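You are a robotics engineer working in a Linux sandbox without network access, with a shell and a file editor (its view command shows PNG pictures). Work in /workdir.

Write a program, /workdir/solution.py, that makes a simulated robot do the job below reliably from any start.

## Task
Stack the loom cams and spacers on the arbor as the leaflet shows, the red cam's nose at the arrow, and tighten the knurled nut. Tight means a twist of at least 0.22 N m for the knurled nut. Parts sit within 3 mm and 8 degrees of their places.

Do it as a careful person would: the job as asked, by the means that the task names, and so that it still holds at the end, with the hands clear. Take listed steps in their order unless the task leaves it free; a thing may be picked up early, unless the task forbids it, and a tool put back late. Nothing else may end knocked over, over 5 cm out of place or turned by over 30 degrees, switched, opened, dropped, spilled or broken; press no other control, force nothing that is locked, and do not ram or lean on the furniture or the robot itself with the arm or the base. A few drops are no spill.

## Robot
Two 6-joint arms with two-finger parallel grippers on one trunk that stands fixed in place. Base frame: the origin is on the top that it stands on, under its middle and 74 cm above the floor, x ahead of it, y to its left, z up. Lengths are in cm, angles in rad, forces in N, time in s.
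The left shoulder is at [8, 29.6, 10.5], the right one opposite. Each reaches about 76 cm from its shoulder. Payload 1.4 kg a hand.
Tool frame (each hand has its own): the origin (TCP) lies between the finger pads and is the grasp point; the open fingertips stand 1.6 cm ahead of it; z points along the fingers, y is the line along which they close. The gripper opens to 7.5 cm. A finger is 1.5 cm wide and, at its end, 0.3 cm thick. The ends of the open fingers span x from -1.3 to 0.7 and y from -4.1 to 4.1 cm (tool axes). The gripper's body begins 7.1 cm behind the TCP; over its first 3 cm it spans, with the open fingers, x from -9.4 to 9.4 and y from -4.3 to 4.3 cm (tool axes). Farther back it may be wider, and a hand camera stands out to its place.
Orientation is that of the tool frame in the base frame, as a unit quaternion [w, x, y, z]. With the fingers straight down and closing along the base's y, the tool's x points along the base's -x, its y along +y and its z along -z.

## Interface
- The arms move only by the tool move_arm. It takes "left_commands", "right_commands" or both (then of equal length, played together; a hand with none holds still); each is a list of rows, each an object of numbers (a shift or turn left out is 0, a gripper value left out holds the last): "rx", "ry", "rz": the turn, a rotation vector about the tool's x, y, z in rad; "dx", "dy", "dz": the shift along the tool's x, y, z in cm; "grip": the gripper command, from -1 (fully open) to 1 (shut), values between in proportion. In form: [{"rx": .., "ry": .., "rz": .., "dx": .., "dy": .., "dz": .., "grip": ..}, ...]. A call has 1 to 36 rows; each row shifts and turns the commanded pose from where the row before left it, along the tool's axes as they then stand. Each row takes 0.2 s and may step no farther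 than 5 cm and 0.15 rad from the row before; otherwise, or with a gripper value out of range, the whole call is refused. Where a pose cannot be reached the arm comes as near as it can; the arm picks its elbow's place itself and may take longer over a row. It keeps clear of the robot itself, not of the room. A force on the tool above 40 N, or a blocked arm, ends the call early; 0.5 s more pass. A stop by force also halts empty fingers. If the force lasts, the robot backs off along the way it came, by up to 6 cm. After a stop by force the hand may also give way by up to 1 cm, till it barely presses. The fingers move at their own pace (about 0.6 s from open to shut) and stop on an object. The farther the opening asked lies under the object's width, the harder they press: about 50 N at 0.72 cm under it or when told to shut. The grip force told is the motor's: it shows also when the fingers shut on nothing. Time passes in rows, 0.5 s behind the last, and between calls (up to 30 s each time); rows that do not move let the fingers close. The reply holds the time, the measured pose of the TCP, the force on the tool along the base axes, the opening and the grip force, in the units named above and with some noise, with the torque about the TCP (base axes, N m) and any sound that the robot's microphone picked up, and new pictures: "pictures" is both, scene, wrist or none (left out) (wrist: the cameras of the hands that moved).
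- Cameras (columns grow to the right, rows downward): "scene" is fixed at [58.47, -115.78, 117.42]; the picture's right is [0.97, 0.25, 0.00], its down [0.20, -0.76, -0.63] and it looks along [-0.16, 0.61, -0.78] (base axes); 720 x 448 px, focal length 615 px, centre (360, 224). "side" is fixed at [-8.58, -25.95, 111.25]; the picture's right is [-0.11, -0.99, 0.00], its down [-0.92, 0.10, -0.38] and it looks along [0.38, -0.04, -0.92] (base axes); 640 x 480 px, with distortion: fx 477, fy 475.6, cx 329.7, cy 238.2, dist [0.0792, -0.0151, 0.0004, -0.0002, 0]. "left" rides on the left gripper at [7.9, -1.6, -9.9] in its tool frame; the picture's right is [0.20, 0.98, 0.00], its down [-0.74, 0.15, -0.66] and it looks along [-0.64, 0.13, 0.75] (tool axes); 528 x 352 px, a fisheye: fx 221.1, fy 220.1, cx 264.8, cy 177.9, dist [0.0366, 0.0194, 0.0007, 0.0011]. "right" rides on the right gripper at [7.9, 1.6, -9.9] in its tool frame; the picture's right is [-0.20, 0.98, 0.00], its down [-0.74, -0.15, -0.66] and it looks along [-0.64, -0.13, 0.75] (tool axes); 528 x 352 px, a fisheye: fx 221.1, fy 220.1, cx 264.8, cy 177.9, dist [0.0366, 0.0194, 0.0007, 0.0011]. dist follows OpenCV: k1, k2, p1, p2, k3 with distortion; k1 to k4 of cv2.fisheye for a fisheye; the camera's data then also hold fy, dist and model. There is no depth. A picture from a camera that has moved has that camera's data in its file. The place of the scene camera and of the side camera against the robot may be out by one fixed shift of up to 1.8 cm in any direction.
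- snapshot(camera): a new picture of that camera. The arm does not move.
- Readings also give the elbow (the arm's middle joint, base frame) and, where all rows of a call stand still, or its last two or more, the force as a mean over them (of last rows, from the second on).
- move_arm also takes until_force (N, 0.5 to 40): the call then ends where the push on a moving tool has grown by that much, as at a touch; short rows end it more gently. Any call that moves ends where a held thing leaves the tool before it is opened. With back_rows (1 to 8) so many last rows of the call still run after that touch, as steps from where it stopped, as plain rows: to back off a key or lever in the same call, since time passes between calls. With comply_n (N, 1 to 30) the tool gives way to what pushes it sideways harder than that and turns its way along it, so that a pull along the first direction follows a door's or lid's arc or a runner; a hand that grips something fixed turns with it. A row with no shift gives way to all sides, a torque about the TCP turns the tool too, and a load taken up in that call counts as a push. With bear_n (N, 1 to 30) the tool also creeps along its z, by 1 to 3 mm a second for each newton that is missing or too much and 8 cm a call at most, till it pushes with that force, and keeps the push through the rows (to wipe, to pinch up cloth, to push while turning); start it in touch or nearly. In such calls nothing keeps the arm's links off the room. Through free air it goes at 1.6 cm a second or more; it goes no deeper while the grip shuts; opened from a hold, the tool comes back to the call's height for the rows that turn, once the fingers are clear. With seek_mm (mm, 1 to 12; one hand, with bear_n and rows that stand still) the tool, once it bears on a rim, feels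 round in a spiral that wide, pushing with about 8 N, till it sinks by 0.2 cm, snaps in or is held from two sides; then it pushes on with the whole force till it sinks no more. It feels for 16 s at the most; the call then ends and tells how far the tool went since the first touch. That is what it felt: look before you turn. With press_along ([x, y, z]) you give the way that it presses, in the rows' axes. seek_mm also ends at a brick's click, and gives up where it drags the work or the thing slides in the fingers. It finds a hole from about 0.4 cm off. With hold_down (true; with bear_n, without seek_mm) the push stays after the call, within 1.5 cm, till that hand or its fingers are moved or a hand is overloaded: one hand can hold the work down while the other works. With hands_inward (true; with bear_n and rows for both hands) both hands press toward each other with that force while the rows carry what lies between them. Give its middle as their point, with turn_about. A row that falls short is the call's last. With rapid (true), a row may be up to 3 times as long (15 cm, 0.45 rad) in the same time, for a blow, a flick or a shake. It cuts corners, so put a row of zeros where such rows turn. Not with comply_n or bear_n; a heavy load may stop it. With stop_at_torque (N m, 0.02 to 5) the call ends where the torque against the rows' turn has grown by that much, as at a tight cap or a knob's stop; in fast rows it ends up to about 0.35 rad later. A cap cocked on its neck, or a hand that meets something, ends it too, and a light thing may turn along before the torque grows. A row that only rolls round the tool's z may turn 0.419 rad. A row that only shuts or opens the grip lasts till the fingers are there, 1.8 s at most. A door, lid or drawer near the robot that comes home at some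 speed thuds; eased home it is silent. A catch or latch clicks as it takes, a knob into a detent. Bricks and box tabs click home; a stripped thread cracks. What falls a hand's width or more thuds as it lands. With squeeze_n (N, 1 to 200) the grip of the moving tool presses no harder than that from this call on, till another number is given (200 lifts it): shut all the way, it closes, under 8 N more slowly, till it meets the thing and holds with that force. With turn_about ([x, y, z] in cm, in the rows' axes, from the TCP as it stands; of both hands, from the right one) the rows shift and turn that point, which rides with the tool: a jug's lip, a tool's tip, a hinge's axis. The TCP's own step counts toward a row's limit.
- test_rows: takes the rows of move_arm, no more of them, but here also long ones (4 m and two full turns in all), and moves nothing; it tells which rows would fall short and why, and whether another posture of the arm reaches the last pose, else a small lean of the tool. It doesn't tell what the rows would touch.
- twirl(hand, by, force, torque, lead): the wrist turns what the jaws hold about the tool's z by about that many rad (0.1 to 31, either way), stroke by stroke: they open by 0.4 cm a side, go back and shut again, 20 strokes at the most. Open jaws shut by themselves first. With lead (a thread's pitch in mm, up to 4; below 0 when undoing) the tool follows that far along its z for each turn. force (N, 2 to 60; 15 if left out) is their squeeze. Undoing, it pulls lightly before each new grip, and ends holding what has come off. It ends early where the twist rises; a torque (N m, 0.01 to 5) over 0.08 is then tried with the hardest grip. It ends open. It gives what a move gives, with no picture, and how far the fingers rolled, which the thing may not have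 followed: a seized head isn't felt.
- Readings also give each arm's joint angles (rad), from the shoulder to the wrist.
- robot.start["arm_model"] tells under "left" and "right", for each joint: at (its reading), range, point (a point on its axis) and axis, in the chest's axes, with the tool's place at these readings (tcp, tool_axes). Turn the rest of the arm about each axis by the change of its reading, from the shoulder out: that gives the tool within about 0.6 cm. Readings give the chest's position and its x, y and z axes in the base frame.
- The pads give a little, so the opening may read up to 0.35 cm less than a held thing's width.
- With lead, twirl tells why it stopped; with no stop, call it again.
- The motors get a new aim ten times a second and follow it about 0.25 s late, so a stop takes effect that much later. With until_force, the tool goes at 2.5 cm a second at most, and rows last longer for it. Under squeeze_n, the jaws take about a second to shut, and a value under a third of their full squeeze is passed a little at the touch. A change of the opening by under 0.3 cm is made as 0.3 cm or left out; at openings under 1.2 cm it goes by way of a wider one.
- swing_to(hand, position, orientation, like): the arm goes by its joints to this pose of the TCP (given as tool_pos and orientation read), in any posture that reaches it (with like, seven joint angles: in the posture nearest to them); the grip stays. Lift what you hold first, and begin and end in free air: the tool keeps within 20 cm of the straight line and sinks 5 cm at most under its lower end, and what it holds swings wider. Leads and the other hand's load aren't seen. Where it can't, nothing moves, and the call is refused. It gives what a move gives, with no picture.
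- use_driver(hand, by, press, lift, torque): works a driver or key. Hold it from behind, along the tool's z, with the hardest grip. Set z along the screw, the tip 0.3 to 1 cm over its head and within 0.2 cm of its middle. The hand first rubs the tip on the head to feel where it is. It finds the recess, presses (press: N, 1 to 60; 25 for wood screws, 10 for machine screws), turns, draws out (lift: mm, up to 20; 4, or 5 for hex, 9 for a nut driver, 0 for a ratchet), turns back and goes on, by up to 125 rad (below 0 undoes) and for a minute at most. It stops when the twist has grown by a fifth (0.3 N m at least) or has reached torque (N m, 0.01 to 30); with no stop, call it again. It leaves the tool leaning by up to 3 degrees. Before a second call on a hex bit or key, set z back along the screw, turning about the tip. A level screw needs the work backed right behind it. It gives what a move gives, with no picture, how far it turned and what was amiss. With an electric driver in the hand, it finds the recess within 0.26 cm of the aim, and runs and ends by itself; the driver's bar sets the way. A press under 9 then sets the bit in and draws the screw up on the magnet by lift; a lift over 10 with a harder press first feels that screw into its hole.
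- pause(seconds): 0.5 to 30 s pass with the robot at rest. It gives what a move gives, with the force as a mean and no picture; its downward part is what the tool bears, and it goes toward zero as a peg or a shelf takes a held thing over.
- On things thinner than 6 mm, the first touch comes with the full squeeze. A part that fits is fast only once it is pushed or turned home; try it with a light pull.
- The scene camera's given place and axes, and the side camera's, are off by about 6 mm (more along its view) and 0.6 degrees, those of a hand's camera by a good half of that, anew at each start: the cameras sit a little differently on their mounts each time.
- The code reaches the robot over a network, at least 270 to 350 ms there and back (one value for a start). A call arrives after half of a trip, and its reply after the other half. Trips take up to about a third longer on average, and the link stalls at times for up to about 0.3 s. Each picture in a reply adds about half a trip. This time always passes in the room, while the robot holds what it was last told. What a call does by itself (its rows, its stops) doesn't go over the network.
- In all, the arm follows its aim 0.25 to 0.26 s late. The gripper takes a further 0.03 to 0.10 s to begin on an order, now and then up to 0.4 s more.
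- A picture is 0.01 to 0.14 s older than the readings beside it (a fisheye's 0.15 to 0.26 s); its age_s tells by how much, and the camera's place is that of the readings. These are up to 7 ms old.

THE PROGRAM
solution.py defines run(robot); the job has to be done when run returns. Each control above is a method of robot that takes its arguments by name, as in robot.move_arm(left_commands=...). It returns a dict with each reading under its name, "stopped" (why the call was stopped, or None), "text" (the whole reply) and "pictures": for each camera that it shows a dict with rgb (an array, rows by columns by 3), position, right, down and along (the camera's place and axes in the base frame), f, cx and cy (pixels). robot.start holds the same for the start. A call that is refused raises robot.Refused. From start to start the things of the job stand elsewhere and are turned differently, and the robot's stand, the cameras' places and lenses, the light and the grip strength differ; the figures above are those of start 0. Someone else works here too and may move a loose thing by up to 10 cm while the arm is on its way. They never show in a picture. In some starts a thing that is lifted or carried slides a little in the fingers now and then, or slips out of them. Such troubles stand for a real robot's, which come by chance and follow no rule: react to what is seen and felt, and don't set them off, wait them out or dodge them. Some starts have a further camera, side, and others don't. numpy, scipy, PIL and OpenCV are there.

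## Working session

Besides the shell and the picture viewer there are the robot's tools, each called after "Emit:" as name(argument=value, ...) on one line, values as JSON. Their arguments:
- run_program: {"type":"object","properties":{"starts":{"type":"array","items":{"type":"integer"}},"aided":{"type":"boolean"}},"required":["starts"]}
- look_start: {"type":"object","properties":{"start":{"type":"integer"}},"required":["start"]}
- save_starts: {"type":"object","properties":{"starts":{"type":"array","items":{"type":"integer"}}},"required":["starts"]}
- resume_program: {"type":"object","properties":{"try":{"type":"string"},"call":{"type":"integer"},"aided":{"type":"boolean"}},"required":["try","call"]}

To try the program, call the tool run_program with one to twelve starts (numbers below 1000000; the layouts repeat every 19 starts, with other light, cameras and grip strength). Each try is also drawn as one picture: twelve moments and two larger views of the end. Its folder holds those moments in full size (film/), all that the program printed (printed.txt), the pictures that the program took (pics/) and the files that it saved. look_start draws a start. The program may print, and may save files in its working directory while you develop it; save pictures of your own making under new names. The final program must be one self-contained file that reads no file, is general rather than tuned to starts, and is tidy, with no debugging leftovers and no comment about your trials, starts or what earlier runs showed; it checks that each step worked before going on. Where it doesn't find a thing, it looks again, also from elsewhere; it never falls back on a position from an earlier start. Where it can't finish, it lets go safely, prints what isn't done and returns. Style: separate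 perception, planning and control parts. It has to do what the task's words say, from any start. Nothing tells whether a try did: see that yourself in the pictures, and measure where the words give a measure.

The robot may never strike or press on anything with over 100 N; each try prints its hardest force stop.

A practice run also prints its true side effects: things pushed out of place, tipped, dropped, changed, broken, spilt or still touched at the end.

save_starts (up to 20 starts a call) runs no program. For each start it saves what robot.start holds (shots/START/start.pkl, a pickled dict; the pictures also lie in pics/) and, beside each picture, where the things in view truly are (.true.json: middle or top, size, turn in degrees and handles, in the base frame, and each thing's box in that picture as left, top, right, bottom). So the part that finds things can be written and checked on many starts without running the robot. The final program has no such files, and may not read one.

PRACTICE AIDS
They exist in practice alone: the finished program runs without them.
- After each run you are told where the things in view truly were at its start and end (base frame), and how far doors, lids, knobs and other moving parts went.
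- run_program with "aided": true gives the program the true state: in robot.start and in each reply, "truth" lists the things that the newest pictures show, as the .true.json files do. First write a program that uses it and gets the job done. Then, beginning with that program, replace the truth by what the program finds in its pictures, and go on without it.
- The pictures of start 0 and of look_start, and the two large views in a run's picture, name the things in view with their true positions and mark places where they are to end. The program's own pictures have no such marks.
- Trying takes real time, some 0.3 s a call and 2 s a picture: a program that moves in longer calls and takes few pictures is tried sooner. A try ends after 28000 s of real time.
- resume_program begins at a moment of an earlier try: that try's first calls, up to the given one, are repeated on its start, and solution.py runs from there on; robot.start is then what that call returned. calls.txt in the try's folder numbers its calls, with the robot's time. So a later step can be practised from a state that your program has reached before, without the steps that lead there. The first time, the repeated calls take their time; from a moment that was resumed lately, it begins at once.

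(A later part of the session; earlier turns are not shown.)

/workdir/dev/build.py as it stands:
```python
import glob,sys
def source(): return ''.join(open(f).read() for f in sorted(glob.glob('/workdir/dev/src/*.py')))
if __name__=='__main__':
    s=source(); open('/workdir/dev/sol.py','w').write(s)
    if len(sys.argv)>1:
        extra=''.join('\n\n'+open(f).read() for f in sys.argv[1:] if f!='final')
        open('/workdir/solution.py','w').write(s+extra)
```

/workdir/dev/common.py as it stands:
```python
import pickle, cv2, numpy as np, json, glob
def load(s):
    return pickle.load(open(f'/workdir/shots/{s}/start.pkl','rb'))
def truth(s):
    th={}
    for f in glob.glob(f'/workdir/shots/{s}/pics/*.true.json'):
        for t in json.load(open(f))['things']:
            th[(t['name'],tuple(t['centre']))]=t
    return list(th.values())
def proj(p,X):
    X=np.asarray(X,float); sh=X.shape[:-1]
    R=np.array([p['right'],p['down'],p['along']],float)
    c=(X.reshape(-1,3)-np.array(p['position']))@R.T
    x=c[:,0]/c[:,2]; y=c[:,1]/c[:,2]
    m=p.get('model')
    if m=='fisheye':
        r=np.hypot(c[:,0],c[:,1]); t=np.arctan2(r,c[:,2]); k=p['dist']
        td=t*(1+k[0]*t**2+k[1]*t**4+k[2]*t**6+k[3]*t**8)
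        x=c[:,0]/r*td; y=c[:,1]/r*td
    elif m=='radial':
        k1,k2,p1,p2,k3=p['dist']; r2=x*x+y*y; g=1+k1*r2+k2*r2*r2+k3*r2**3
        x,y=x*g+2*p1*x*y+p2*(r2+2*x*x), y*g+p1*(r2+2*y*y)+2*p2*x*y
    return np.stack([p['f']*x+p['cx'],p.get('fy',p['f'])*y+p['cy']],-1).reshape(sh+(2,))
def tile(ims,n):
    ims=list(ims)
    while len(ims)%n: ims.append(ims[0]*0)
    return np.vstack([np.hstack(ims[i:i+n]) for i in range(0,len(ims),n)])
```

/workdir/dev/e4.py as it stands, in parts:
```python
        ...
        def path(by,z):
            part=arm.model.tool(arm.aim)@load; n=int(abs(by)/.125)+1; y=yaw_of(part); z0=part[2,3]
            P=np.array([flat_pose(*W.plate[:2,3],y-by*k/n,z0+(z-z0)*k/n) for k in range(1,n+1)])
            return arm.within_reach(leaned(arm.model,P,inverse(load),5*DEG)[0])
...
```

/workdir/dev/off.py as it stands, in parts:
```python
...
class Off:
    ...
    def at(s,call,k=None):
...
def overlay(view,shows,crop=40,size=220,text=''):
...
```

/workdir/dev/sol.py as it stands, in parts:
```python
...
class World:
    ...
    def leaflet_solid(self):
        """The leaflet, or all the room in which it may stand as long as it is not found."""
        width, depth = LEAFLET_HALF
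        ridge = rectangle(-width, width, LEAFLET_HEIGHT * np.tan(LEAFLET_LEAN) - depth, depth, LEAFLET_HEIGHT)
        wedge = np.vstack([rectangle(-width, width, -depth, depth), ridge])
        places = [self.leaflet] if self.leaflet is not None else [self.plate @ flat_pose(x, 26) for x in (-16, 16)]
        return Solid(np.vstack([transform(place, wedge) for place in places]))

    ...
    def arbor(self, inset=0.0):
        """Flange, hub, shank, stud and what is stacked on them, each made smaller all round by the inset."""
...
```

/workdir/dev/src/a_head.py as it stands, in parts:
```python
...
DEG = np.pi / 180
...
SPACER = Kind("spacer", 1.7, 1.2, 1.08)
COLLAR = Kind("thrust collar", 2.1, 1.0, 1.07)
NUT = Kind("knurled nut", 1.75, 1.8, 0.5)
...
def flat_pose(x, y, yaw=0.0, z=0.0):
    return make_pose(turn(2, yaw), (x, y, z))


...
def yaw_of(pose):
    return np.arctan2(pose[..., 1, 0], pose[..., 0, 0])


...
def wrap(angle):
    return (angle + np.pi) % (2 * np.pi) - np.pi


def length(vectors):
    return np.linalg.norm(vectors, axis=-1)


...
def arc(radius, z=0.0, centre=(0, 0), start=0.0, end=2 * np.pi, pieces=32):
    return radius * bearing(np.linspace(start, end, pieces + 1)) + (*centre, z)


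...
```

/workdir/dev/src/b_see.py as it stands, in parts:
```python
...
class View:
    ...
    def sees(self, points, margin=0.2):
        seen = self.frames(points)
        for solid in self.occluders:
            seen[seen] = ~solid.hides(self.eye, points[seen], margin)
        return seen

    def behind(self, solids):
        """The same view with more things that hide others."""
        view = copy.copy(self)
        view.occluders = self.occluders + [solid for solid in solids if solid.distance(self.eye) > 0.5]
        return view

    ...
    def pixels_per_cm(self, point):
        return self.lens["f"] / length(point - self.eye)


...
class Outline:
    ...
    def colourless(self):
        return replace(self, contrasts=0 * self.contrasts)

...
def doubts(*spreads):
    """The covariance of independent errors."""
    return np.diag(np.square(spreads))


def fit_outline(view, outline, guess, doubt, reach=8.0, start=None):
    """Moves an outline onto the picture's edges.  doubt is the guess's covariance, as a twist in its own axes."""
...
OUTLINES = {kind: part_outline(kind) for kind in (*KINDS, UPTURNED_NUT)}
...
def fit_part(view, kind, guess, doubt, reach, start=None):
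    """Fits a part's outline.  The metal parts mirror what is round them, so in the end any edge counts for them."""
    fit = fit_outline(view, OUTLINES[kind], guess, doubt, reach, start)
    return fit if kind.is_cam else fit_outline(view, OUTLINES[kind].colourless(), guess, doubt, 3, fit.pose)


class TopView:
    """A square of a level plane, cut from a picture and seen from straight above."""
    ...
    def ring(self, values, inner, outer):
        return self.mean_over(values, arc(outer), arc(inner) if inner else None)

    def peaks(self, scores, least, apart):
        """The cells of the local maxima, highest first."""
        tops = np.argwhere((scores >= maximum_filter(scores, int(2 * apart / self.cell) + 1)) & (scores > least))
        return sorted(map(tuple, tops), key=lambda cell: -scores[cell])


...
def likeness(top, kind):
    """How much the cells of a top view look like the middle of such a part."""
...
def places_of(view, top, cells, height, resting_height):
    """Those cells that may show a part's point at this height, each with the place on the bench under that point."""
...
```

```bash
cd /workdir; cat dev/src/f_job.py dev/src/g_job.py
```

```text
class Cell:
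    """The two arms, the cameras and what they have shown of the bench."""

    def __init__(self, robot):
        self.robot, self.world, self.rng = robot, World(), np.random.default_rng(0)
        self.arms = [Arm(robot, hand) for hand in HANDS]
        self.calibration = Calibration(self.world, [arm.model for arm in self.arms])
        self.fixed_poses = {name: View.told_pose(picture) for name, picture in robot.start["pictures"].items()
                            if name not in HANDS}

    def arm(self, hand):
        return self.arms[HANDS.index(hand)]

    def other(self, arm):
        return self.arms[arm is self.arms[0]]

    def obstacles(self, arm):
        return [self.world.TABLE] + self.world.obstacles() + self.other(arm).solids()

    def travel(self, arm, goal):
        """Moves an arm round all obstacles, with the other one out of the way."""
        if goal is not arm.rest:
            self.park(self.other(arm))
        corners = plan_path(arm.model, arm.angles, goal, arm.spheres(), self.obstacles(arm), self.rng)
        arm.aim = arm.angles
        arm.follow(arm.swing(corners[1:]))

    def park(self, arm):
        if arm.rest is not None and abs(arm.angles - arm.rest).max() > 0.1:
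            self.travel(arm, arm.rest)

    def view(self, camera, picture=None):
        picture = picture or self.robot.snapshot(camera=camera)["pictures"][camera]
        occluders = self.world.MAST + [solid for arm in self.arms for solid in arm.solids()]
        if camera not in HANDS:
            return View(picture, self.fixed_poses[camera], occluders, (25, 0))
        arm = self.arm(camera)
        return View(picture, arm.tool @ arm.model.mount, occluders, arm.tool[:3, 3])

    def look(self, arm):
        """A new view of a hand's camera, and whether it showed the plate and so served the calibration."""
        self.calibration.forget(arm.model, arm.angles)
        view = self.view(arm.hand)
        if self.calibration.update(arm.model, arm.angles, view.behind(arm.load_solids())):
            return self.view(arm.hand, view.lens), True
        return view, False

    def look_at(self, target, distance, arms, roll=None):
        """Brings the best placed of these arms to where its camera has a good view of the target."""
        plans = []
        for arm in arms:
            other, now = self.other(arm), arm.angles if roll is None else np.r_[arm.angles[:5], roll]
            obstacles = [self.world.TABLE] + self.world.obstacles() + other.model.solids(other.rest, FULL_OPENING)
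            plan = plan_look(arm.model, now, target, distance, arm.spheres(), obstacles, self.rng)
            if plan:
                plans.append((plan[0] + length(target - arm.model.nominal.base) / 10, plan[1], arm))
        if not plans:
            return None
        _, angles, arm = min(plans, key=lambda plan: plan[0])
        self.travel(arm, angles)
        return arm

    def note_parts(self, view):
        world = self.world
        view = view.behind(world.arbor()[2:] + ([world.leaflet_solid()] if world.leaflet is not None else []))
        centre, half_size = (view.eye, CLOSE_RANGE - 4) if view.on_hand else (world.plate[:3, 3], 62)
        world.note(find_parts(view, centre, half_size, world.resting_height), view)

    def overview(self):
        """Looks at the whole bench with the fixed cameras, with both arms out of the way."""
        for arm in self.arms:
            self.park(arm)
        views = [self.view(camera) for camera in self.fixed_poses]
        for camera, view in zip(self.fixed_poses, views):
            fit = fit_outline(view, PLATE_OUTLINE, self.world.plate, doubts(1.5, 1.5, 1e-3, 1e-4, 1e-4, 0.03), 12)
            if fit.support > 0.5 and fit.in_sight > 0.3:
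                view.pose = self.fixed_poses[camera] = shifted(view.pose, (self.world.plate - fit.pose)[:3, 3])
        self.note_leaflet(views)
        for view in views:
            self.note_parts(view)

    def note_leaflet(self, views):
        pose, match = max((find_leaflet(view, self.world.plate @ flat_pose(0, 31), (22, 10, 16 * DEG)) for view in views),
                          key=lambda found: found[1])
        if match > 0.5:
            self.world.leaflet = pose

    def find_bench(self):
        """Finds the plate and the leaflet; if the plate is hidden, it lifts the arms and looks from elsewhere."""
        for azimuth in (None, 70 * DEG, 0, 35 * DEG, 100 * DEG):
            for arm in self.arms if azimuth is not None else ():
                arm.reach(arm.model.tool(leaned(arm.model, raised(arm.tool, max(22 - arm.tool[2, 3], 0)), np.eye(4), 40 * DEG)[0]), 0.5)
                self.travel(arm, drawn_in(arm.model, azimuth * arm.model.nominal.side))
            views = [self.view(camera, self.robot.start["pictures"][camera] if azimuth is None else None)
                     for camera in (*self.fixed_poses, *HANDS)]
            fits = [fit for fit in map(find_plate, views) if fit and fit.support > 0.55 and fit.in_sight > 0.25]
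            if fits:
                pose = max(fits, key=lambda fit: fit.support * fit.in_sight ** 0.5).pose
                self.world.plate = flat_pose(*pose[:2, 3], yaw_of(pose))
                self.note_leaflet(views[:len(self.fixed_poses)])
                return
        raise Trouble("no camera shows the base plate")

    def prepare(self):
        """Finds the bench's fixtures, calibrates both arms on the plate and maps the loose parts."""
        for arm in self.arms:
            view = self.view(arm.hand, self.robot.start["pictures"][arm.hand])
            view.occluders = []
            fit = fit_outline(view, FINGER_OUTLINE, arm.tool, doubts(0.3, 0.3, 0.3, 0.006, 0.006, 0.006), 12)
            if fit.support > 0.4:
                arm.model.mount = inverse(fit.pose) @ view.pose
        self.find_bench()
        world = self.world
        for arm in self.arms:
            arm.rest = plan_rest(arm.model, arm.angles, arm.spheres(), world.obstacles(), world.plate)
        for arm in sorted(self.arms, key=lambda arm: -length(world.plate[:3, 3] - arm.model.nominal.base)):
            for roll in (0, -2.5, 2.5, 0):
                if self.look_at(world.plate[:3, 3] + (*self.rng.normal(0, 3, 2), 4), 24, [arm], roll):
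                    self.look(arm)
        self.overview()

    def find(self, kind):
        """A part of this kind that a hand's camera has just seen from close by."""
        world = self.world
        places = [world.plate[:3, 3]] + [transform(world.plate, (x, y, 0)) for x in (0, 18, -18, 36, -36, 52, -52)
                                         for y in (14, -4, -22)]
        for place in (None, None, *places):
            for _ in range(4):
                part = world.likeliest(kind)
                if part is None:
                    break
                world.parts.remove(part)
                arm = self.look_at(part.pose[:3, 3] + (0, 0, 1), 17, self.arms)
                if arm:
                    self.note_parts(self.look(arm)[0])
                    seen = world.likeliest(kind, near=part.pose)
                    if seen:
                        return seen
            if place is None:
                self.overview()
            elif arm := self.look_at(place, 24, self.arms):
                self.note_parts(self.look(arm)[0])
        raise Trouble(f"no {kind.name} is to be found")


class Handler:
    """The skills with which a hand takes a part, carries it and puts it on the arbor."""

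    def __init__(self, cell):
        self.cell, self.world = cell, cell.world

    def sight(self, arm, part):
        """Measures anew a part that lies under the open hand."""
        view = self.cell.look(arm)[0].behind(self.world.arbor()[2:])
        guess = flat_pose(*part.pose[:2, 3], yaw_of(part.pose), self.world.resting_height(part.pose[:3, 3]))
        fit = fit_part(view, part.kind, guess, doubts(0.5, 0.5, 0.25, 0.015, 0.015, 0.1 if part.kind.is_cam else 1e-3),
                       0.6 * view.pixels_per_cm(guess[:3, 3]))
        say("sight", part.kind.name, fit.support, fit.in_sight, twist_between(part.pose, fit.pose), fit.pose[2, 3], view=view, show=[(OUTLINES[part.kind], fit.pose)])
        if fit.support < 0.55:
            self.cell.note_parts(view)
            raise Trouble(f"the {part.kind.name} is not where it was seen")
        part.pose = flat_pose(*fit.pose[:2, 3], yaw_of(fit.pose), fit.pose[2, 3])

    def approach(self, part, grasp, stages):
        """Steers the fingers by the hand's camera through stages: heights above the grasp, each with its tolerance."""
        arm = self.cell.arm(grasp.model.hand)
        arm.set_opening(grasp.opening)
        self.cell.travel(arm, arm.model.angles(raised(part.pose @ grasp.pose, GraspPlanner.READY)))
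        self.sight(arm, part)
        for height, tolerance in stages:
            for _ in range(3):
                arm.reach(raised(part.pose @ grasp.pose, height), tolerance, 1 if height == 0 else 3)
                self.sight(arm, part)
                miss = twist_between(arm.tool, raised(part.pose @ grasp.pose, height))[:3]
                say("miss", height, miss)
                if length(miss) < 1.3 * tolerance:
                    break
            if length(miss) > 0.7:
                raise Trouble(f"the {arm.hand} hand does not get to the {part.kind.name}")
        return arm

    def drag(self, part, press, shift):
        """Slides a part along the table with the shut fingertips in its bore."""
        arm = self.approach(part, press, [(0.6, 0.12)])
        for offset in (0, shift):
            arm.push(shifted(raised(part.pose @ press.pose, -0.6), offset))
            say("drag", twist_between(arm.model.tool(arm.aim), arm.tool))
        part.pose = flat_pose(*arm.tool[:2, 3], yaw_of(part.pose))
        self.rise(arm)

    def take(self, part, grasp):
        """Grips a part on the table and lifts it."""
        kind = part.kind
        arm = self.approach(part, grasp, [(kind.height + 0.6, 0.3), (0, 0.2)])
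        arm.set_opening(0)
        say("grip", arm.opening, arm.squeeze)
        if not arm.holds(kind):
            raise Trouble(f"the fingers closed to {arm.opening} cm, which does not fit the {kind.name}")
        in_tool = inverse(arm.tool) @ part.pose
        arm.load = Part(kind, shifted(in_tool, (0, -in_tool[1, 3], 0)))
        self.taken_as = arm.load.pose
        self.world.parts.remove(part)
        arm.reach(raised(arm.tool, GraspPlanner.READY), 0.6, 1)
        self.watch_load(arm)
        return arm

    def watch_load(self, arm):
        """Checks that the part is still in the fingers and measures how it sits there."""
        view, plate_seen = self.cell.look(arm)
        kind = arm.load.kind
        if not arm.holds(kind):
            raise Trouble(f"the {kind.name} has slipped out of the fingers")
        guess = arm.tool @ self.taken_as
        fit = fit_part(view, kind, guess, doubts(0.2, 0.2, 0.2, 0.02, 0.02, 0.1 if kind.is_cam else 1e-3), 7, arm.tool @ arm.load.pose)
        say("load", fit.support, plate_seen, twist_between(np.eye(4), inverse(guess) @ fit.pose),
            twist_between(np.eye(4), inverse(self.world.plate) @ fit.pose), view=view, show=[(OUTLINES[kind], fit.pose), (PLATE_OUTLINE + ARBOR_OUTLINE, self.world.plate)])
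        if fit.support > 0.5:
            arm.load.pose = inverse(arm.tool) @ fit.pose
        return plate_seen

    def set_down(self, arm, spot):
        """Lays the held part on the table."""
        self.cell.travel(arm, arm.model.angles(raised(spot, GraspPlanner.READY) @ inverse(arm.load.pose)))
        self.watch_load(arm)
        arm.reach(raised(spot, 1) @ inverse(arm.load.pose), 0.3, 2)
        for depth in (0.1, 0.4, 0.7, 1.0):
            if arm.push(raised(spot, -depth) @ inverse(arm.load.pose)) > 0.3:
                break
        self.world.parts.append(Part(arm.load.kind, spot, 1.0, True))
        self.let_go(arm)

    def on_arbor(self, arm, step, z, spin=0.0):
        """The tool's pose that has the held part's underside at this height on the arbor's axis."""
        load = arm.load.pose
        yaw = yaw_of(self.world.place(step) if arm.load.kind.is_cam else arm.tool @ load)
        place = flat_pose(*self.world.plate[:2, 3], yaw + spin, z)
        return arm.model.tool(leaned(arm.model, place, inverse(load), lean_allowed(z))[0])

    def carry_to_arbor(self, arm, planner):
        spins = [0] if arm.load.kind.is_cam else np.arange(0, 2 * np.pi, 10 * DEG)
        spun = make_pose(turn(2, spins), (0, 0, 0)) @ inverse(arm.load.pose)
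        best, z = spun[planner.costs_at_arbor(arm.model, spun).argmin()], STUD_TOP + 2
        self.cell.travel(arm, leaned(arm.model, self.world.place(planner.step, z), best, lean_allowed(z))[0])
        self.watch_load(arm)

    def centre(self, arm, step, z, tolerance=0.12):
        """Brings the held part on to the arbor's axis at this height, as the hand's camera sees both."""
        for _ in range(5):
            arm.reach(self.on_arbor(arm, step, z), 0.7 * tolerance, 2)
            plate_seen = self.watch_load(arm)
            miss = twist_between(arm.tool @ arm.load.pose, self.on_arbor(arm, step, z) @ arm.load.pose)
            say("centre", z, miss, "lean", tilt_of(arm.tool @ arm.load.pose) / DEG)
            if plate_seen and length(miss[:2]) < tolerance and abs(miss[2]) < 0.25:
                return
        if not plate_seen or length(miss[:2]) > 2 * tolerance:
            raise Trouble(f"the {arm.load.kind.name} does not come to rest over the arbor")

    def lower(self, arm, step, z, most_lag):
        """Lowers the held part along the arbor's axis; if it lags, it is wriggled under a light push."""
        wriggle = (0.05 if arm.load.kind.is_cam else 0.25) * np.sign(arm.angles[5])
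        for deeper, spin in ((0, 0), (0.2, wriggle), (0.3, -wriggle), (0.4, wriggle), (0.4, -wriggle)):
            lag = arm.push(self.on_arbor(arm, step, z - deeper, spin)) - deeper
            say("down", z, deeper, lag)
            if lag < most_lag:
                return
        raise Trouble(f"the {arm.load.kind.name} catches on the arbor")

    def thread(self, arm, step):
        """Sets the held nut on the stud, or slides a cam or ring down as far as the palm stays clear of the stud."""
        self.centre(arm, step, STUD_TOP + 0.45)
        self.lower(arm, step, STUD_TOP - 0.8, 0.5)
        if arm.load.kind is NUT:
            return
        heights = np.arange(self.world.place(step)[2, 3], SHANK_TOP, 0.2)
        angles = arm.model.angles(np.array([self.on_arbor(arm, step, z) for z in heights]))
        room = arm.model.clearance(angles, arm.model.hand_spheres(arm.opening)[-14:], self.world.arbor())
        lowest = heights[room < 0.3].max(initial=heights[0] - 0.2) + 0.2
        entered = max(SHANK_TOP - 1.1, heights[0] - 0.2)
        self.centre(arm, step, SHANK_TOP + 0.4)
        self.lower(arm, step, entered, 0.5)
        for z in np.arange(lowest, entered, 3.0)[::-1]:
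            self.lower(arm, step, z, 0.6)
        self.watch_load(arm)

    def rise(self, arm):
        """Lifts the hand straight up till it is clear of the arbor or of the parts, leaning it as the wrist needs."""
        tool = arm.tool
        height = FINGERTIP + (STUD_TOP + 1.2 if gap(tool, self.world.plate) < 3 else GraspPlanner.READY)
        arm.aim = arm.angles if tool[2, 3] < arm.model.tool(arm.aim)[2, 3] else arm.aim
        for z in np.arange(height, tool[2, 3], -3.0)[::-1]:
            tips = flat_pose(*tool[:2, 3], 0, z - FINGERTIP)
            goal = leaned(arm.model, tips, inverse(tips) @ raised(tool, z - tool[2, 3]), 25 * DEG)[0]
            arm.follow(arm.line(arm.model.tool(goal), 1.0))

    def let_go(self, arm):
        """Opens the fingers and lifts them clear."""
        arm.set_opening(max(arm.opening, 2 * arm.load.kind.radius) + 1.6 if arm.load else arm.opening + 1.0)
        arm.load = None
        self.rise(arm)


class NutTurner:
    """Turns the nut down the stud with the fingers, stroke by stroke, and feels for the twist at its seat."""
    TIPS, OPENING = 13.1, 5.0  # the fingertips' height, which is clear of the collar, and their opening between strokes
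    ROW = 0.125  # the turn of one row
    TIGHT = 0.34  # the rise of the twist in N m over that of the running nut: the 0.22 asked for, and a margin
    MOST_TURN = 60

    def __init__(self, cell):
        self.cell, self.world, self.readings = cell, cell.world, []

    def stroke(self, arm, tips=TIPS):
        """The longest run of angles through which the hand can turn clockwise about the arbor's axis."""
        places = make_pose(turn(2, -np.arange(0, 4 * np.pi, self.ROW)), (*self.world.plate[:2, 3], tips))
        angles = leaned(arm.model, places, make_pose(hand_down(0, 0), (0, 0, FINGERTIP)), 4 * DEG)[0]
        free = arm.model.nominal.leeway(angles) > LEEWAY - 0.015
        free[free] = arm.model.clearance(angles[free], arm.model.hand_spheres(self.OPENING), self.cell.obstacles(arm)) > 0.3
        runs = [list(run) for is_free, run in itertools.groupby(range(len(free)), free.__getitem__) if is_free]
        return angles[max(runs, key=len, default=[])]

    def rises(self):
        """The readings of the twist, less what the joints' friction and the running nut show."""
        return np.subtract(self.readings, min(np.median(self.readings), 0.2))

    def tight(self):
        return self.rises()[-1] > self.TIGHT or len(self.readings) > 8 and self.rises()[-8:].min() > 0.8 * self.TIGHT

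    def tighten(self, arm):
        """With the hand round the nut: turns it till it is tight."""
        turned = 0
        while turned < self.MOST_TURN:
            arm.set_opening(self.OPENING)
            self.cell.look(arm)
            path = self.stroke(arm)
            if len(path) < 6:
                raise Trouble(f"the {arm.hand} hand has no room to turn the nut")
            arm.follow(path[abs(path[:, 5] - arm.angles[5]).argmin()::-1])
            arm.reach(arm.model.tool(path[0]), 0.12, 3)
            arm.set_opening(0)
            if not arm.holds(NUT):
                raise Trouble(f"the fingers closed to {arm.opening} cm, which does not fit the nut")
            row = 1
            while row < len(path):
                count = 3 if self.readings and self.rises()[-1] < 0.1 else 1
                arm.follow(path[row:row + count])
                self.readings.append(arm.torque)
                row += count
                if self.tight():
                    say("tight", turned + row * self.ROW, np.array(self.readings[-10:]), np.median(self.readings))
                    return
            turned += (len(path) - 1) * self.ROW
            say("stroke", turned, np.array(self.readings[-10:]), transform(inverse(self.world.plate) @ arm.tool, (0, 0, FINGERTIP)))
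        raise Trouble("the nut does not get tight")


class Job:
    """Works through the leaflet's steps."""

    def __init__(self, robot):
        self.cell = Cell(robot)
        self.world, self.handler, self.turner = self.cell.world, Handler(self.cell), NutTurner(self.cell)

    def find_on_arbor(self, view, step):
        """The pose in which the view shows the step's part on the arbor, or None."""
        kind, seat = STEPS[step][0], self.world.place(step)[2, 3]
        view = view.behind(self.world.arbor(0.25)[2:4])
        doubt = doubts(0.07, 0.07, 0.4, 0.02, 0.02, 0.08 if kind.is_cam else 1e-3)
        fit = fit_part(view, kind, self.world.place(step), doubt, 5)
        say("placed", fit.support, fit.in_sight, twist_between(self.world.place(step), fit.pose), view=view, show=[(OUTLINES[kind], fit.pose)])
        return fit.pose if fit.support > 0.6 else None

    def planner(self, step, part=None):
        cell = self.cell
        return GraspPlanner(self.world, step, {
            arm.model: self.world.obstacles(part) + cell.other(arm).model.solids(cell.other(arm).rest, FULL_OPENING)
            for arm in cell.arms})

    def fetch(self, step):
        """Takes up the step's part so that it can go on the arbor; returns the arm that holds it."""
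        cell, kind = self.cell, STEPS[step][0]
        for _ in range(4):
            part = cell.find(kind)
            planner = self.planner(step, part)
            grasp, spot = planner.choose(part.pose, cell.rng)
            if grasp is None:
                say("plan", kind.name, "drag")
                self.handler.drag(part, *planner.plan_drag(part.pose))
                continue
            say("plan", kind.name, part.pose[:3, 3], grasp.model.hand, np.arcsin(grasp.pose[2, 0]) / DEG, planner.cost, None if spot is None else spot[:2, 3])
            arm = self.handler.take(part, grasp)
            if spot is None:
                return arm
            self.handler.set_down(arm, spot)
        raise Trouble(f"the {kind.name} does not get to where it can be taken to the arbor")

    def put_on(self, step):
        arm = next((arm for arm in self.cell.arms if arm.load), None) or self.fetch(step)
        self.handler.carry_to_arbor(arm, self.planner(step))
        self.handler.thread(arm, step)
        if STEPS[step][0] is NUT:
            arm.load = None
            self.turner.tighten(arm)
            arm.set_opening(NutTurner.OPENING)
        self.handler.let_go(arm)
        self.find_on_arbor(self.cell.look(arm)[0], step)
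        self.world.stack.append(STEPS[step][0])

    def recover(self):
        for arm in self.cell.arms:
            if arm.load and arm.holds(arm.load.kind):
                self.handler.rise(arm)
                continue
            if arm.load:
                self.world.parts.append(Part(arm.load.kind, flat_pose(*arm.tool[:2, 3]), 0.3))
            self.handler.let_go(arm)
```

```bash
cd /workdir; cat dev/e6.py; cat dev/t_odd4.py; cat dev/off.py; ls runs | tail -30; python - <<'E'
import json,glob
f=sorted(glob.glob('/workdir/shots/0/**/*scene*.true.json',recursive=True))[0]
d=json.load(open(f)); 
print([ (t.get('name')) for t in (d if isinstance(d,list) else d.get('things',d))])
E
```

```text
def run(robot):
    global JOB
    R=Recorder(robot)
    try:
        JOB=J=Job(R); C=J.cell; H=J.handler; W=J.world; C.prepare(); rng=np.random.default_rng(int(abs(W.plate[0,3])*1000))
        def truth(tag):
            T=[r for _,_,r in R.log if r.get('truth')][-1]['truth']; say(tag,[(t['name'][:6],transform(inverse(W.plate),t['centre']).round(1).tolist(),t['tilt']) for t in T if t.get('tilt',0)>3 and 'leaf' not in t['name']])
        def views(p):
            for d,off in ((17,2),(24,9),(15,5)):
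                try: a=C.look_at(p+(*rng.normal(0,off,2).clip(-12,12),1),d,C.arms)
                except Trouble as e: say('T',e); continue
                if a: v=C.look(a)[0]; say('odd',p,view=v)
        def upend(step):
            kind=STEPS[step][0]; part=C.find(kind); P=J.planner(step,part); steep=P.pitches==P.PITCHES[-1]
            tip=make_pose(turn(1,82*DEG),(0,0,kind.radius)); best=(np.inf,)
            for m in P.obstacles:
                c,op=P.costs_on_table(m,part.pose,steep); i=c.argmin()
                for spot in P.free_spots(rng,60):
                    pose=spot@tip@flat_pose(0,0,-P.yaws[i]); k=c[i]+P.costs_on_table(m,pose,np.arange(len(c))==i)[0][i]
                    if k<best[0]: best=(k,Grasp(m,P.poses[i],op[i]),pose)
            say('upend',kind.name,best[0],np.arcsin((best[2]@best[1].pose)[2,0])/DEG)
            arm=H.take(part,best[1]); H.set_down(arm,best[2]); W.parts[-1].kind=BLUE; W.parts[-1].pose=flat_pose(*best[2][:2,3]); return best[2][:3,3]*(1,1,0)
        def lean(step,k):
            arm=J.fetch(step); P=J.planner(step); best=(np.inf,)
            for _ in range(200):
                x,y=((-6+4*k)*.9,rng.choice((-1,1))*(PLATE_HALF[1]+.9)) if k<4 else (rng.choice((-1,1))*(PLATE_HALF[0]+.9),0)
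                spot=W.plate@flat_pose(x,y,rng.uniform(-3.2,3.2),1.6); a=arm.model.angles(np.array([raised(spot,z)@inverse(arm.load.pose) for z in (0,4.5)]))
                if arm.model.nominal.leeway(a).min()>.1:
                    c=-arm.model.clearance(a,arm.model.hand_spheres(6.5),[W.leaflet_solid()]+W.arbor()+W.MAST).min()
                    if c<best[0]: best=(c,spot)
            if best[0]>-1: say('no lean spot'); spot=P.free_spots(rng,1)[0]
            else: spot=best[1]
            C.travel(arm,arm.model.angles(raised(spot,4.5)@inverse(arm.load.pose))); H.watch_load(arm); arm.reach(raised(spot,.3)@inverse(arm.load.pose),.2,2); H.let_go(arm); return spot[:3,3]*(1,1,0)
        def tumble(step):
            arm=J.fetch(step); H.carry_to_arbor(arm,J.planner(step)); arm.reach(shifted(arm.tool,bearing(rng.uniform(0,6.3))*rng.uniform(.3,1.8)),.2,1); arm.set_opening(7.5); arm.load=None; return W.plate[:3,3]
        J.put_on(0)
        for tag,f in (('spacer',lambda:J.put_on(1) or W.plate[:3,3]),('tumble yellow',lambda:tumble(2)),('tumble spacer',lambda:tumble(1)),('lean green',lambda:lean(4,0)),('lean collar',lambda:lean(7,4)),('nut',lambda:upend(8)),('spacer',lambda:upend(1))):
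            try: p=f(); views(p); truth(tag)
            except Trouble as e: say('TROUBLE',tag,e); J.recover()
        C.overview(); truth('end')
    except Exception: print(traceback.format_exc()[-500:])
    R.save()
from off import *
import collections
def feats(view,top,kind,W):
    if kind is NUT:
        grey = view.image.mean(2) ** (1 / view.GAMMA) + 0.1
        ripple = cv2.blur(abs(cv2.blur(grey, (2, 2)) / cv2.blur(grey, (6, 6)) - 1), (3, 3))
        marks = np.minimum(view.sample(view.project(top.points), ripple) / 0.06, 1)*np.clip(2-top.saturation/.2,0,1)
    else: marks=top.tinted(*HUES[kind], 0.5)
    sc = top.ring(marks, 0, 1.2) - 2 * top.ring(marks, kind.radius + 0.8, kind.radius + 1.6)
    F=np.array([top.mean_over(marks, rectangle(-0.6, 0.6, -2.2, 2.2) @ s.T) for s in turn(2, np.arange(0, 180, 10) * DEG)])
    for cell,pl in places_of(view,top,top.peaks(sc,.45,2.5),kind.radius,W.resting_height):
        ray=view.eye-pl[:3,3]
        if length(ray)<30: yield pl,np.array([sc[cell],F[:,cell[0],cell[1]].max(),np.ptp(F[:,cell[0],cell[1]]),ray[2]/length(ray),length(ray)])
cert=collections.defaultdict(list)
for run in ('024_start10','024_start11','024_start12','022_start1','022_start4','022_start5','022_start6','022_start9'):
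    O=Off(run); W=O.J.world
    for l in O.lines:
        if ' plan ' not in l and ' odd ' not in l: continue
        c=int(l.split()[0]); v=O.at(c)
        if not v.on_hand: continue
        p=np.array([float(x) for x in l.split('[')[1].split(']')[0].split()]) if '[' in l else np.zeros(3)
        v=v.behind(W.arbor()[2:]+([W.leaflet_solid()] if W.leaflet is not None else [])); top=TopView(v,v.eye,26,1.2,.2); flat=find_parts(v,v.eye,26,W.resting_height)
        if ' plan ' in l:
            for q in flat:
                if length(q.pose[:2,3]-p[:2])<1: cert[q.kind.name].append(round(float(q.certainty),2))
        for kind in (NUT,SPACER):
            for pl,f in feats(v,top,kind,W):
                near=[(q.kind.name[:3],round(float(q.certainty),2)) for q in flat if gap(q.pose,pl)<2.6]
                true=' odd ' in l and length(pl[:2,3]-p[:2])<3 and c>230
                if true or not any(x[1]>.3 for x in near): print('TRUE ' if true else 'false',run,c,kind.name[:3],f,near,transform(inverse(W.plate),pl[:3,3])[:2])
for k,v in cert.items(): print(k,sorted(v))
import sys,glob,pickle,types; sys.path.insert(0,'/workdir/dev')
from sol import *
import sol
from vw import loadlog
from common import tile
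np.set_printoptions(precision=2,suppress=True,linewidth=200)
sol.say=lambda *a,**k:None
class Off:
    def __init__(s,run):
        s.run=run; s.log,s.N=loadlog(run); s.J=Job(types.SimpleNamespace(start=s.log[0][2]))
        s.lines=open(glob.glob(f'/workdir/runs/{run}*/say.txt')[0]).read().split('\n')
    def at(s,call,k=None):
        J=s.J; W=J.world; S=[n for n in (s.N if k is None else s.N[:k]) if n[1]=='state' and n[0]<=call][-1][2]; pp=lambda p:None if p is None else Part(KINDS[p[0]],*p[1:])
        W.plate,W.leaflet,W.parts,W.stack=S['plate'],S['leaflet'],[pp(p) for p in S['parts']],[KINDS[k] for k in S['stack']]; J.cell.calibration.covariance=S['cov'].copy(); J.cell.fixed_poses=S['fixed']
        last=[r for _,_,r in s.log[:call+1] if 'left_joint angles' in r][-1]
        for a,x in zip(J.cell.arms,S['arms']):
            a.model.errors,a.model.mount,a.play,a.slack,a.aim,a.rest,a.load=x['errors'].copy(),x['mount'],x['play'],x['slack'],x['aim'],x['rest'],pp(x['load']); a.read(last)
        j=call
        while not s.log[j][2].get('pictures'): j-=1
        cam,pic=list(s.log[j][2]['pictures'].items())[0]; s.truth=s.log[j][2].get('truth'); s.arm=J.cell.arm(cam) if cam in HANDS else None
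        return J.cell.view(cam,pic)
    def views(s,what):
        plans={int(l.split()[0]):l.split()[3] for l in s.lines if ' plan ' in l}
        for k,n in enumerate(s.N):
            if n[1]=='view' and n[2].split()[2]==what:
                ks=[c for c in plans if c<=n[0]]; yield (plans[max(ks)] if ks else None),n,s.at(n[0],k)
def overlay(view,shows,crop=40,size=220,text=''):
    sc=size/(2*crop); im=cv2.resize(np.ascontiguousarray(view.lens['rgb'][:,:,::-1]),None,fx=sc,fy=sc,interpolation=cv2.INTER_CUBIC); c=None
    for O,pose in shows:
        P=transform(pose,O.seen_from(transform(inverse(pose),view.eye))); U=view.project(P); c=U.mean(0) if c is None else c
        for u in U[view.sees(P)]:
            x,y=np.round((u+.5)*sc-.5).astype(int)
            if 0<=x<im.shape[1]-1 and 0<=y<im.shape[0]-1: im[y:y+2,x:x+2]=(255,0,255)
    im=cv2.getRectSubPix(im,(size,size),tuple(map(float,c*sc))); cv2.putText(im,text,(3,12),0,.4,(0,0,255)); return im
011_start8
012_start13
013_start0
013_start13
013_start15
013_start8
014_start13
015_start15
016_start15
017_start15
018_start15
019_start15
020_start1
020_start16
020_start2
020_start4
021_start4
022_start1
022_start16
022_start3
022_start4
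022_start5
022_start6
022_start7
022_start9
023_start7
024_start0
024_start10
024_start11
024_start12
['loom cam', 'cam spacer', 'loom cam', 'cam spacer', 'loom cam', 'cam spacer', 'loom cam', 'thrust collar', 'knurled nut', 'cam leaflet']
```

```bash
cd /workdir/dev; export OMP_NUM_THREADS=1 OPENBLAS_NUM_THREADS=1; python build.py; cat > t_ring.py <<'E'
from off import *
import collections
NAMES={SPACER:'cam spacer',COLLAR:'thrust collar',NUT:'knurled nut'}
rows=collections.defaultdict(list)
for run in ('024_start10','024_start11','024_start12','022_start1','022_start4','022_start5','022_start6','022_start9','022_start16','022_start3','022_start7','020_start2'):
    O=Off(run); W=O.J.world
    for l in O.lines:
        if ' plan ' not in l and ' odd ' not in l: continue
        c=int(l.split()[0]); v=O.at(c)
        if not v.on_hand or not O.truth: continue
        v=v.behind(W.arbor()[2:]+([W.leaflet_solid()] if W.leaflet is not None else [])); top=TopView(v,v.eye,26,1.2,.2)
        doubt=doubts(0.6, 0.6, 0.25, 0.02, 0.02, 0.3)
        for kind in NAMES:
            sc=likeness(top,kind)
            for cell,place in itertools.islice(places_of(v,top,top.peaks(sc,.1,1.5),kind.height,W.resting_height),6):
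                ray=v.eye-place[:3,3]
                if length(ray)>30: continue
                f=fit_outline(v,OUTLINES[kind],place,doubt,.6*v.pixels_per_cm(place[:3,3])); g=fit_outline(v,OUTLINES[kind].colourless(),place,doubt,3,f.pose)
                near=[t for t in O.truth if 'centre' in t and length(np.array(t['centre'][:2])-g.pose[:2,3])<(2.6 if t['name']!='loom cam' else 4)]
                tag='true' if any(t['name']==NAMES[kind] and t.get('tilt',0)<5 for t in near) else 'other' if near else 'false'
                rows[kind.name,tag].append((sc[cell],f.support,g.support,f.in_sight,ray[2]/length(ray),length(ray),int(run.split('start')[1]),c))
pickle.dump(dict(rows),open('/tmp/ring.pkl','wb'))
for k,v in sorted(rows.items()):
    v=np.array(v); old=np.minimum(v[:,0],1)*v[:,1]*v[:,3]**.5; new=np.minimum(v[:,0],1)*v[:,2]*v[:,3]**.5
    print(k,len(v),'old',np.percentile(old,[0,5,25,50,95,100]),'new',np.percentile(new,[0,5,25,50,95,100]))
    o=np.argsort(new); print(v[o[:7] if k[1]=='true' else o[-4:]])
E
python t_ring.py
```

```text
('knurled nut', 'false') 87 old [0.02 0.02 0.03 0.05 0.14 0.22] new [0.02 0.02 0.04 0.05 0.17 0.21]
[[  0.37   0.36   0.55   0.69   0.74  21.82   1.    44.  ]
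 [  0.37   0.33   0.46   1.     0.7   25.13   6.    79.  ]
 [  0.32   0.74   0.72   0.83   0.6   27.64  10.   158.  ]
 [  0.31   0.84   0.88   0.62   0.62  28.57  12.   184.  ]]
('knurled nut', 'other') 37 old [0.03 0.03 0.04 0.05 0.11 0.12] new [0.03 0.03 0.04 0.05 0.12 0.12]
[[  0.25   0.48   0.55   0.63   0.79  23.06   5.    88.  ]
 [  0.25   0.5    0.48   1.     0.7   25.71   4.   115.  ]
 [  0.29   0.38   0.4    1.     0.65  28.23  12.   135.  ]
 [  0.24   0.48   0.5    1.     0.85  19.21  12.   245.  ]]
('knurled nut', 'true') 20 old [0.07 0.3  0.48 0.53 0.81 0.83] new [0.07 0.3  0.48 0.55 0.81 0.83]
[[  0.12   1.     1.     0.37   0.76  24.05   6.   116.  ]
 [  0.32   0.98   0.98   1.     0.82  21.99   6.   131.  ]
 [  0.51   0.75   0.75   1.     0.99  18.39   9.   359.  ]
 [  0.58   0.81   0.81   1.     0.99  18.18   9.   332.  ]
 [  0.6    0.77   0.77   1.     1.    18.1    4.   381.  ]
 [  0.78   0.62   0.62   1.     1.    18.54   2.   330.  ]
 [  0.79   0.62   0.62   1.     0.99  18.57   2.   355.  ]]
('spacer', 'false') 72 old [0.01 0.01 0.02 0.03 0.07 0.1 ] new [0.   0.01 0.01 0.02 0.06 0.08]
[[  0.19   0.38   0.41   0.56   0.6   27.81  10.   158.  ]
 [  0.25   0.5    0.38   0.69   0.78  24.08   2.    64.  ]
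 [  0.18   0.6    0.47   0.9    0.85  21.31   7.    33.  ]
 [  0.25   0.35   0.35   0.88   0.6   29.69   2.    26.  ]]
('spacer', 'other') 44 old [0.   0.02 0.07 0.1  0.19 0.22] new [0.   0.   0.05 0.09 0.22 0.29]
[[  0.76   0.17   0.23   1.     1.    18.71   2.   106.  ]
 [  0.68   0.38   0.39   0.77   0.96  18.5   11.   124.  ]
 [  0.62   0.29   0.42   1.     0.64  28.04  12.   241.  ]
 [  0.62   0.33   0.46   1.     0.61  29.67  12.   157.  ]]
('spacer', 'true') 112 old [0.   0.01 0.03 0.35 0.86 0.92] new [0.01 0.01 0.03 0.66 0.93 0.97]
[[  0.12   0.1    0.08   1.     0.99  18.56   7.   179.  ]
 [  0.12   0.13   0.08   1.     0.99  17.98   4.   241.  ]
 [  0.11   0.1    0.1    1.     1.    18.94   6.    79.  ]
 [  0.12   0.21   0.1    1.     1.    19.03  10.    61.  ]
 [  0.12   0.23   0.1    1.     0.97  19.36   2.    64.  ]
 [  0.12   0.27   0.12   1.     0.99  18.39   5.    88.  ]
 [  0.12   0.1    0.12   1.     0.99  18.08  10.   133.  ]]
('thrust collar', 'false') 445 old [0.   0.   0.03 0.06 0.11 0.15] new [0.   0.   0.03 0.06 0.12 0.19]
[[  0.45   0.33   0.31   1.     0.58  28.77   5.    88.  ]
 [  0.35   0.37   0.4    1.     0.81  21.61   2.   146.  ]
 [  0.61   0.31   0.34   0.56   0.67  28.49   3.   108.  ]
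 [  0.48   0.31   0.41   0.98   0.61  29.56   7.   216.  ]]
('thrust collar', 'other') 174 old [0.   0.02 0.04 0.06 0.14 0.35] new [0.   0.02 0.04 0.06 0.15 0.34]
[[  0.65   0.37   0.35   1.     0.91  28.23  12.   207.  ]
 [  0.65   0.33   0.44   1.     0.99  18.07  12.   203.  ]
 [  0.69   0.5    0.46   1.     0.92  27.56  10.   214.  ]
 [  0.69   0.46   0.5    1.     0.99  19.56  10.   212.  ]]
('thrust collar', 'true') 26 old [0.24 0.29 0.41 0.51 0.74 0.79] new [0.23 0.28 0.41 0.51 0.74 0.79]
[[  0.58   0.42   0.4    1.     0.82  22.43  12.    30.  ]
 [  0.7    0.42   0.4    1.     0.66  28.04  12.   135.  ]
 [  0.7    0.42   0.42   1.     0.65  27.97   9.    29.  ]
 [  0.43   0.77   0.77   1.     0.96  26.11  12.   181.  ]
 [  0.49   0.71   0.71   1.     0.85  22.46  12.   184.  ]
 [  0.51   0.75   0.75   1.     0.99  18.27  12.   179.  ]
 [  0.5    0.91   0.88   0.83   1.    17.95  10.   194.  ]]
```

```bash
cd /workdir/dev; export OMP_NUM_THREADS=1 OPENBLAS_NUM_THREADS=1; cat > t_ring2.py <<'E'
from off import *
import collections
NAMES={SPACER:'cam spacer',COLLAR:'thrust collar',NUT:'knurled nut'}
rows=collections.defaultdict(list); ims=[]
for run in ('024_start10','024_start11','024_start12','022_start1','022_start4','022_start5','022_start6','022_start9','022_start16','022_start3','022_start7','020_start2'):
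    O=Off(run); W=O.J.world
    for l in O.lines:
        if ' plan ' not in l and ' odd ' not in l: continue
        c=int(l.split()[0]); v=O.at(c)
        if not v.on_hand or not O.truth: continue
        v=v.behind(W.arbor()[2:]+([W.leaflet_solid()] if W.leaflet is not None else [])); top=TopView(v,v.eye,26,1.2,.2)
        doubt=doubts(0.6, 0.6, 0.25, 0.02, 0.02, 0.3)
        for kind in NAMES:
            sc=likeness(top,kind); cands=[]
            for cell,place in itertools.islice(places_of(v,top,top.peaks(sc,.1,1.5),kind.height,W.resting_height),6):
                f=fit_outline(v,OUTLINES[kind],place,doubt,.6*v.pixels_per_cm(place[:3,3])); g=fit_outline(v,OUTLINES[kind].colourless(),place,doubt,3,f.pose)
                cands.append((min(sc[cell],1)*g.support*g.in_sight**.5,sc[cell],f.support,g.support,g.in_sight,g.pose))
            for t in O.truth:
                if t['name']!=NAMES[kind] or t.get('tilt',0)>5 or t['centre'][2]>2.6: continue
                p=np.array(t['centre']); ray=v.eye-p
                if length(ray)>26 or ray[2]<.85*length(ray) or not v.sees(p+arc(2.2,0,pieces=8)).all(): continue
                b=max([x for x in cands if length(x[5][:2,3]-p[:2])<2.6],key=lambda x:x[0],default=(0,0,0,0,0,flat_pose(*p[:2])))
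                rows[kind.name].append((*b[:5],int(run.split('start')[1]),c))
                if b[0]<.47: ims.append(overlay(v,[(OUTLINES[kind],b[5])],35,200,f'{run[9:]} {c} {b[1]:.2f} {b[2]:.2f} {b[3]:.2f}'))
for k,v in rows.items():
    v=np.array(v); print(k,len(v),np.percentile(v[:,0],[0,5,25,50,95,100])); print(v[np.argsort(v[:,0])[:6]])
while len(ims)%6: ims.append(0*ims[0])
cv2.imwrite('/tmp/ring.png',np.vstack([np.hstack(ims[i:i+6]) for i in range(0,min(len(ims),18),6)]))
E
python t_ring2.py
```

```text
spacer 44 [0.02 0.71 0.8  0.86 0.96 0.97]
[[  0.02   0.98   0.62   0.02   1.     4.   241.  ]
 [  0.59   0.64   0.73   0.92   1.     9.   144.  ]
 [  0.71   0.8    0.75   0.88   1.    12.   209.  ]
 [  0.72   0.89   0.85   0.81   1.     9.   207.  ]
 [  0.73   0.88   1.     0.83   1.     5.   299.  ]
 [  0.74   0.85   0.02   0.87   1.     2.    64.  ]]
knurled nut 13 [0.38 0.43 0.48 0.52 0.68 0.77]
[[  0.38   0.51   0.75   0.75   1.     9.   359.  ]
 [  0.46   0.58   0.81   0.81   1.     9.   332.  ]
 [  0.47   0.6    0.77   0.77   1.     4.   381.  ]
 [  0.48   0.78   0.62   0.62   1.     2.   330.  ]
 [  0.49   0.79   0.62   0.62   1.     2.   355.  ]
 [  0.52   0.75   0.71   0.69   1.    16.   387.  ]]
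thrust collar 13 [0.33 0.36 0.46 0.51 0.61 0.64]
[[  0.33   0.43   0.77   0.77   1.    12.   181.  ]
 [  0.38   0.51   0.75   0.75   1.    12.   179.  ]
 [  0.43   0.56   0.77   0.77   1.    12.   186.  ]
 [  0.46   0.52   0.92   0.88   1.     2.   298.  ]
 [  0.48   0.62   0.67   0.79   1.     5.   370.  ]
 [  0.49   0.51   0.94   0.96   1.     4.   352.  ]]
```

View /tmp/ring.png

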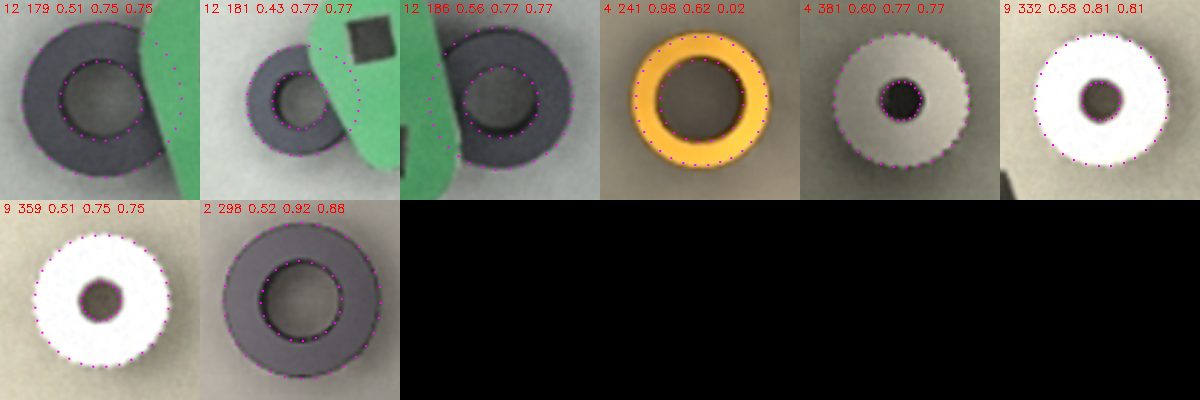

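```bash
cd /workdir/dev; export OMP_NUM_THREADS=1 OPENBLAS_NUM_THREADS=1; grep -E "^(24[0-9]|25[0-3]) " ../runs/022_start4/say.txt | cut -c1-170; cat > /tmp/t1.py <<'E'
import sys; sys.path.insert(0,'/workdir/dev')
from off import *
O=Off('022_start4'); W=O.J.world; v=O.at(241); top=TopView(v,v.eye,26,1.2,.2); kind=SPACER; sc=likeness(top,kind)
doubt=doubts(0.6, 0.6, 0.25, 0.02, 0.02, 0.3)
for cell,place in itertools.islice(places_of(v,top,top.peaks(sc,.3,1.5),kind.height,W.resting_height),2):
    f=fit_outline(v,OUTLINES[kind],place,doubt,.6*v.pixels_per_cm(place[:3,3])); g=fit_outline(v,OUTLINES[kind].colourless(),place,doubt,3,f.pose)
    h=fit_outline(v,OUTLINES[kind].colourless(),place,doubt,7)
    k=fit_part(v,kind,place,doubts(0.6, 0.6, 0.5, 0.02, 0.02, 0.3),7)
    for x in (f,g,h,k): print(place[:3,3],x.pose[:3,3],x.support)
E
python /tmp/t1.py
```

```text
241 t566 plan spacer [0.09 8.4  0.2 ] left 12.00 2.40 None
244 t572 sight spacer 0.75 1.00 [-0.2  -0.02 -0.08  0.16  0.19  0.  ] 0.12
247 t576 sight spacer 0.81 1.00 [ 0.19 -0.09  0.55  0.05  0.65 -0.  ] 0.67
247 t576 miss 1.80 [ 0.21 -0.05  0.37]
249 t578 sight spacer 0.79 1.00 [ 0.07 -0.12  0.12  0.11  0.48 -0.  ] 0.79
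249 t578 miss 1.80 [ 0.26 -0.02  0.18]
251 t580 sight spacer 0.67 1.00 [-0.1   0.08 -0.31 -0.06  0.35 -0.  ] 0.48
251 t580 miss 0 [ 0.02 -0.21 -0.24]
253 t582 sight spacer 0.79 1.00 [ 0.02 -0.05  0.11 -0.11  0.47  0.  ] 0.60
253 t582 miss 0 [-0.11 -0.09 -0.  ]
[-0.04  8.35  0.  ] [0.08 8.4  0.03] 0.6153846153846154
[-0.04  8.35  0.  ] [ 0.01  8.26 -0.01] 0.019230769230769232
[-0.04  8.35  0.  ] [ 0.01  8.26 -0.01] 0.019230769230769232
[-0.04  8.35  0.  ] [0.02 8.28 0.19] 0.75
```

```bash
cd /workdir/dev; export OMP_NUM_THREADS=1 OPENBLAS_NUM_THREADS=1; cat > endyaw.py <<'E'
from off import *
for run in sys.argv[1:]:
    O=Off(run); W=O.J.world; O.at(len(O.log)-1)
    Ts=[(i,r['truth']) for i,(_,_,r) in enumerate(O.log) if r.get('truth')]
    hist={}
    for i,T in Ts:
        for t in T:
            if t['name']=='loom cam' and length(np.array(t['centre'][:2])-W.plate[:2,3])<3 and t['centre'][2]<11.5:
                z=t['centre'][2]; k=round((z-3.6)/2.4)
                if abs(z-3.6-2.4*k)<.15: hist.setdefault(k,[]).append((i,t.get('yaw',t.get('turn'))))
    print(run,round(yaw_of(W.plate)/DEG,1),{k:[round(wrap((y-90*k)*DEG-yaw_of(W.plate))/DEG,1) for _,y in (h[0],h[len(h)//2],h[-1])]+[len(O.log)-h[-1][0]] for k,h in hist.items()})
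print(Ts[-1][1][0])
E
python endyaw.py 022_start1 022_start4 022_start5 022_start6 022_start16 020_start2 2>&1 | sed 's/np.float64//g'
```

```text
022_start1 -91.3 {0: [(0.3), (0.3), (0.3), 1], 2: [(-89.7), (1.3), (1.3), 1], 1: [(0.3), (0.3), (0.3), 1], 3: [(1.3), (1.3), (1.3), 1]}
022_start4 -89.9 {0: [(-0.1), (-0.1), (-0.1), 1], 1: [(-0.1), (-0.1), (-0.1), 1], 2: [(-0.1), (-0.1), (-0.1), 1], 3: [(0.9), (-0.1), (-0.1), 1]}
022_start5 -90.0 {1: [(-90.0), (-0.0), (-0.0), 1], 0: [(-0.0), (-0.0), (-0.0), 1], 2: [(-0.0), (-0.0), (-0.0), 1], 3: [(-0.0), (-0.0), (-0.0), 1]}
022_start6 -135.8 {0: [(0.8), (0.8), (0.8), 1], 1: [(0.8), (0.8), (0.8), 1], 2: [(0.8), (0.8), (0.8), 1], 3: [(0.8), (0.8), (0.8), 1]}
022_start16 -91.3 {0: [(0.3), (0.3), (0.3), 1], 2: [(-89.7), (1.3), (1.3), 1], 1: [(0.3), (0.3), (0.3), 1], 3: [(1.3), (1.3), (1.3), 1]}
020_start2 -89.5 {0: [(-0.5), (-0.5), (-0.5), 1], 1: [(-0.5), (-0.5), (-0.5), 1], 2: [(-0.5), (-0.5), (-0.5), 1], 3: [(-0.5), (-0.5), (-0.5), 1]}
{'name': 'loom cam', 'centre': [16.8, 7.8, 3.6], 'size': [7.0, 4.6, 1.2], 'yaw': -90.0, 'tilt': 0, 'foot_top_z': [3.0, 4.2]}
```

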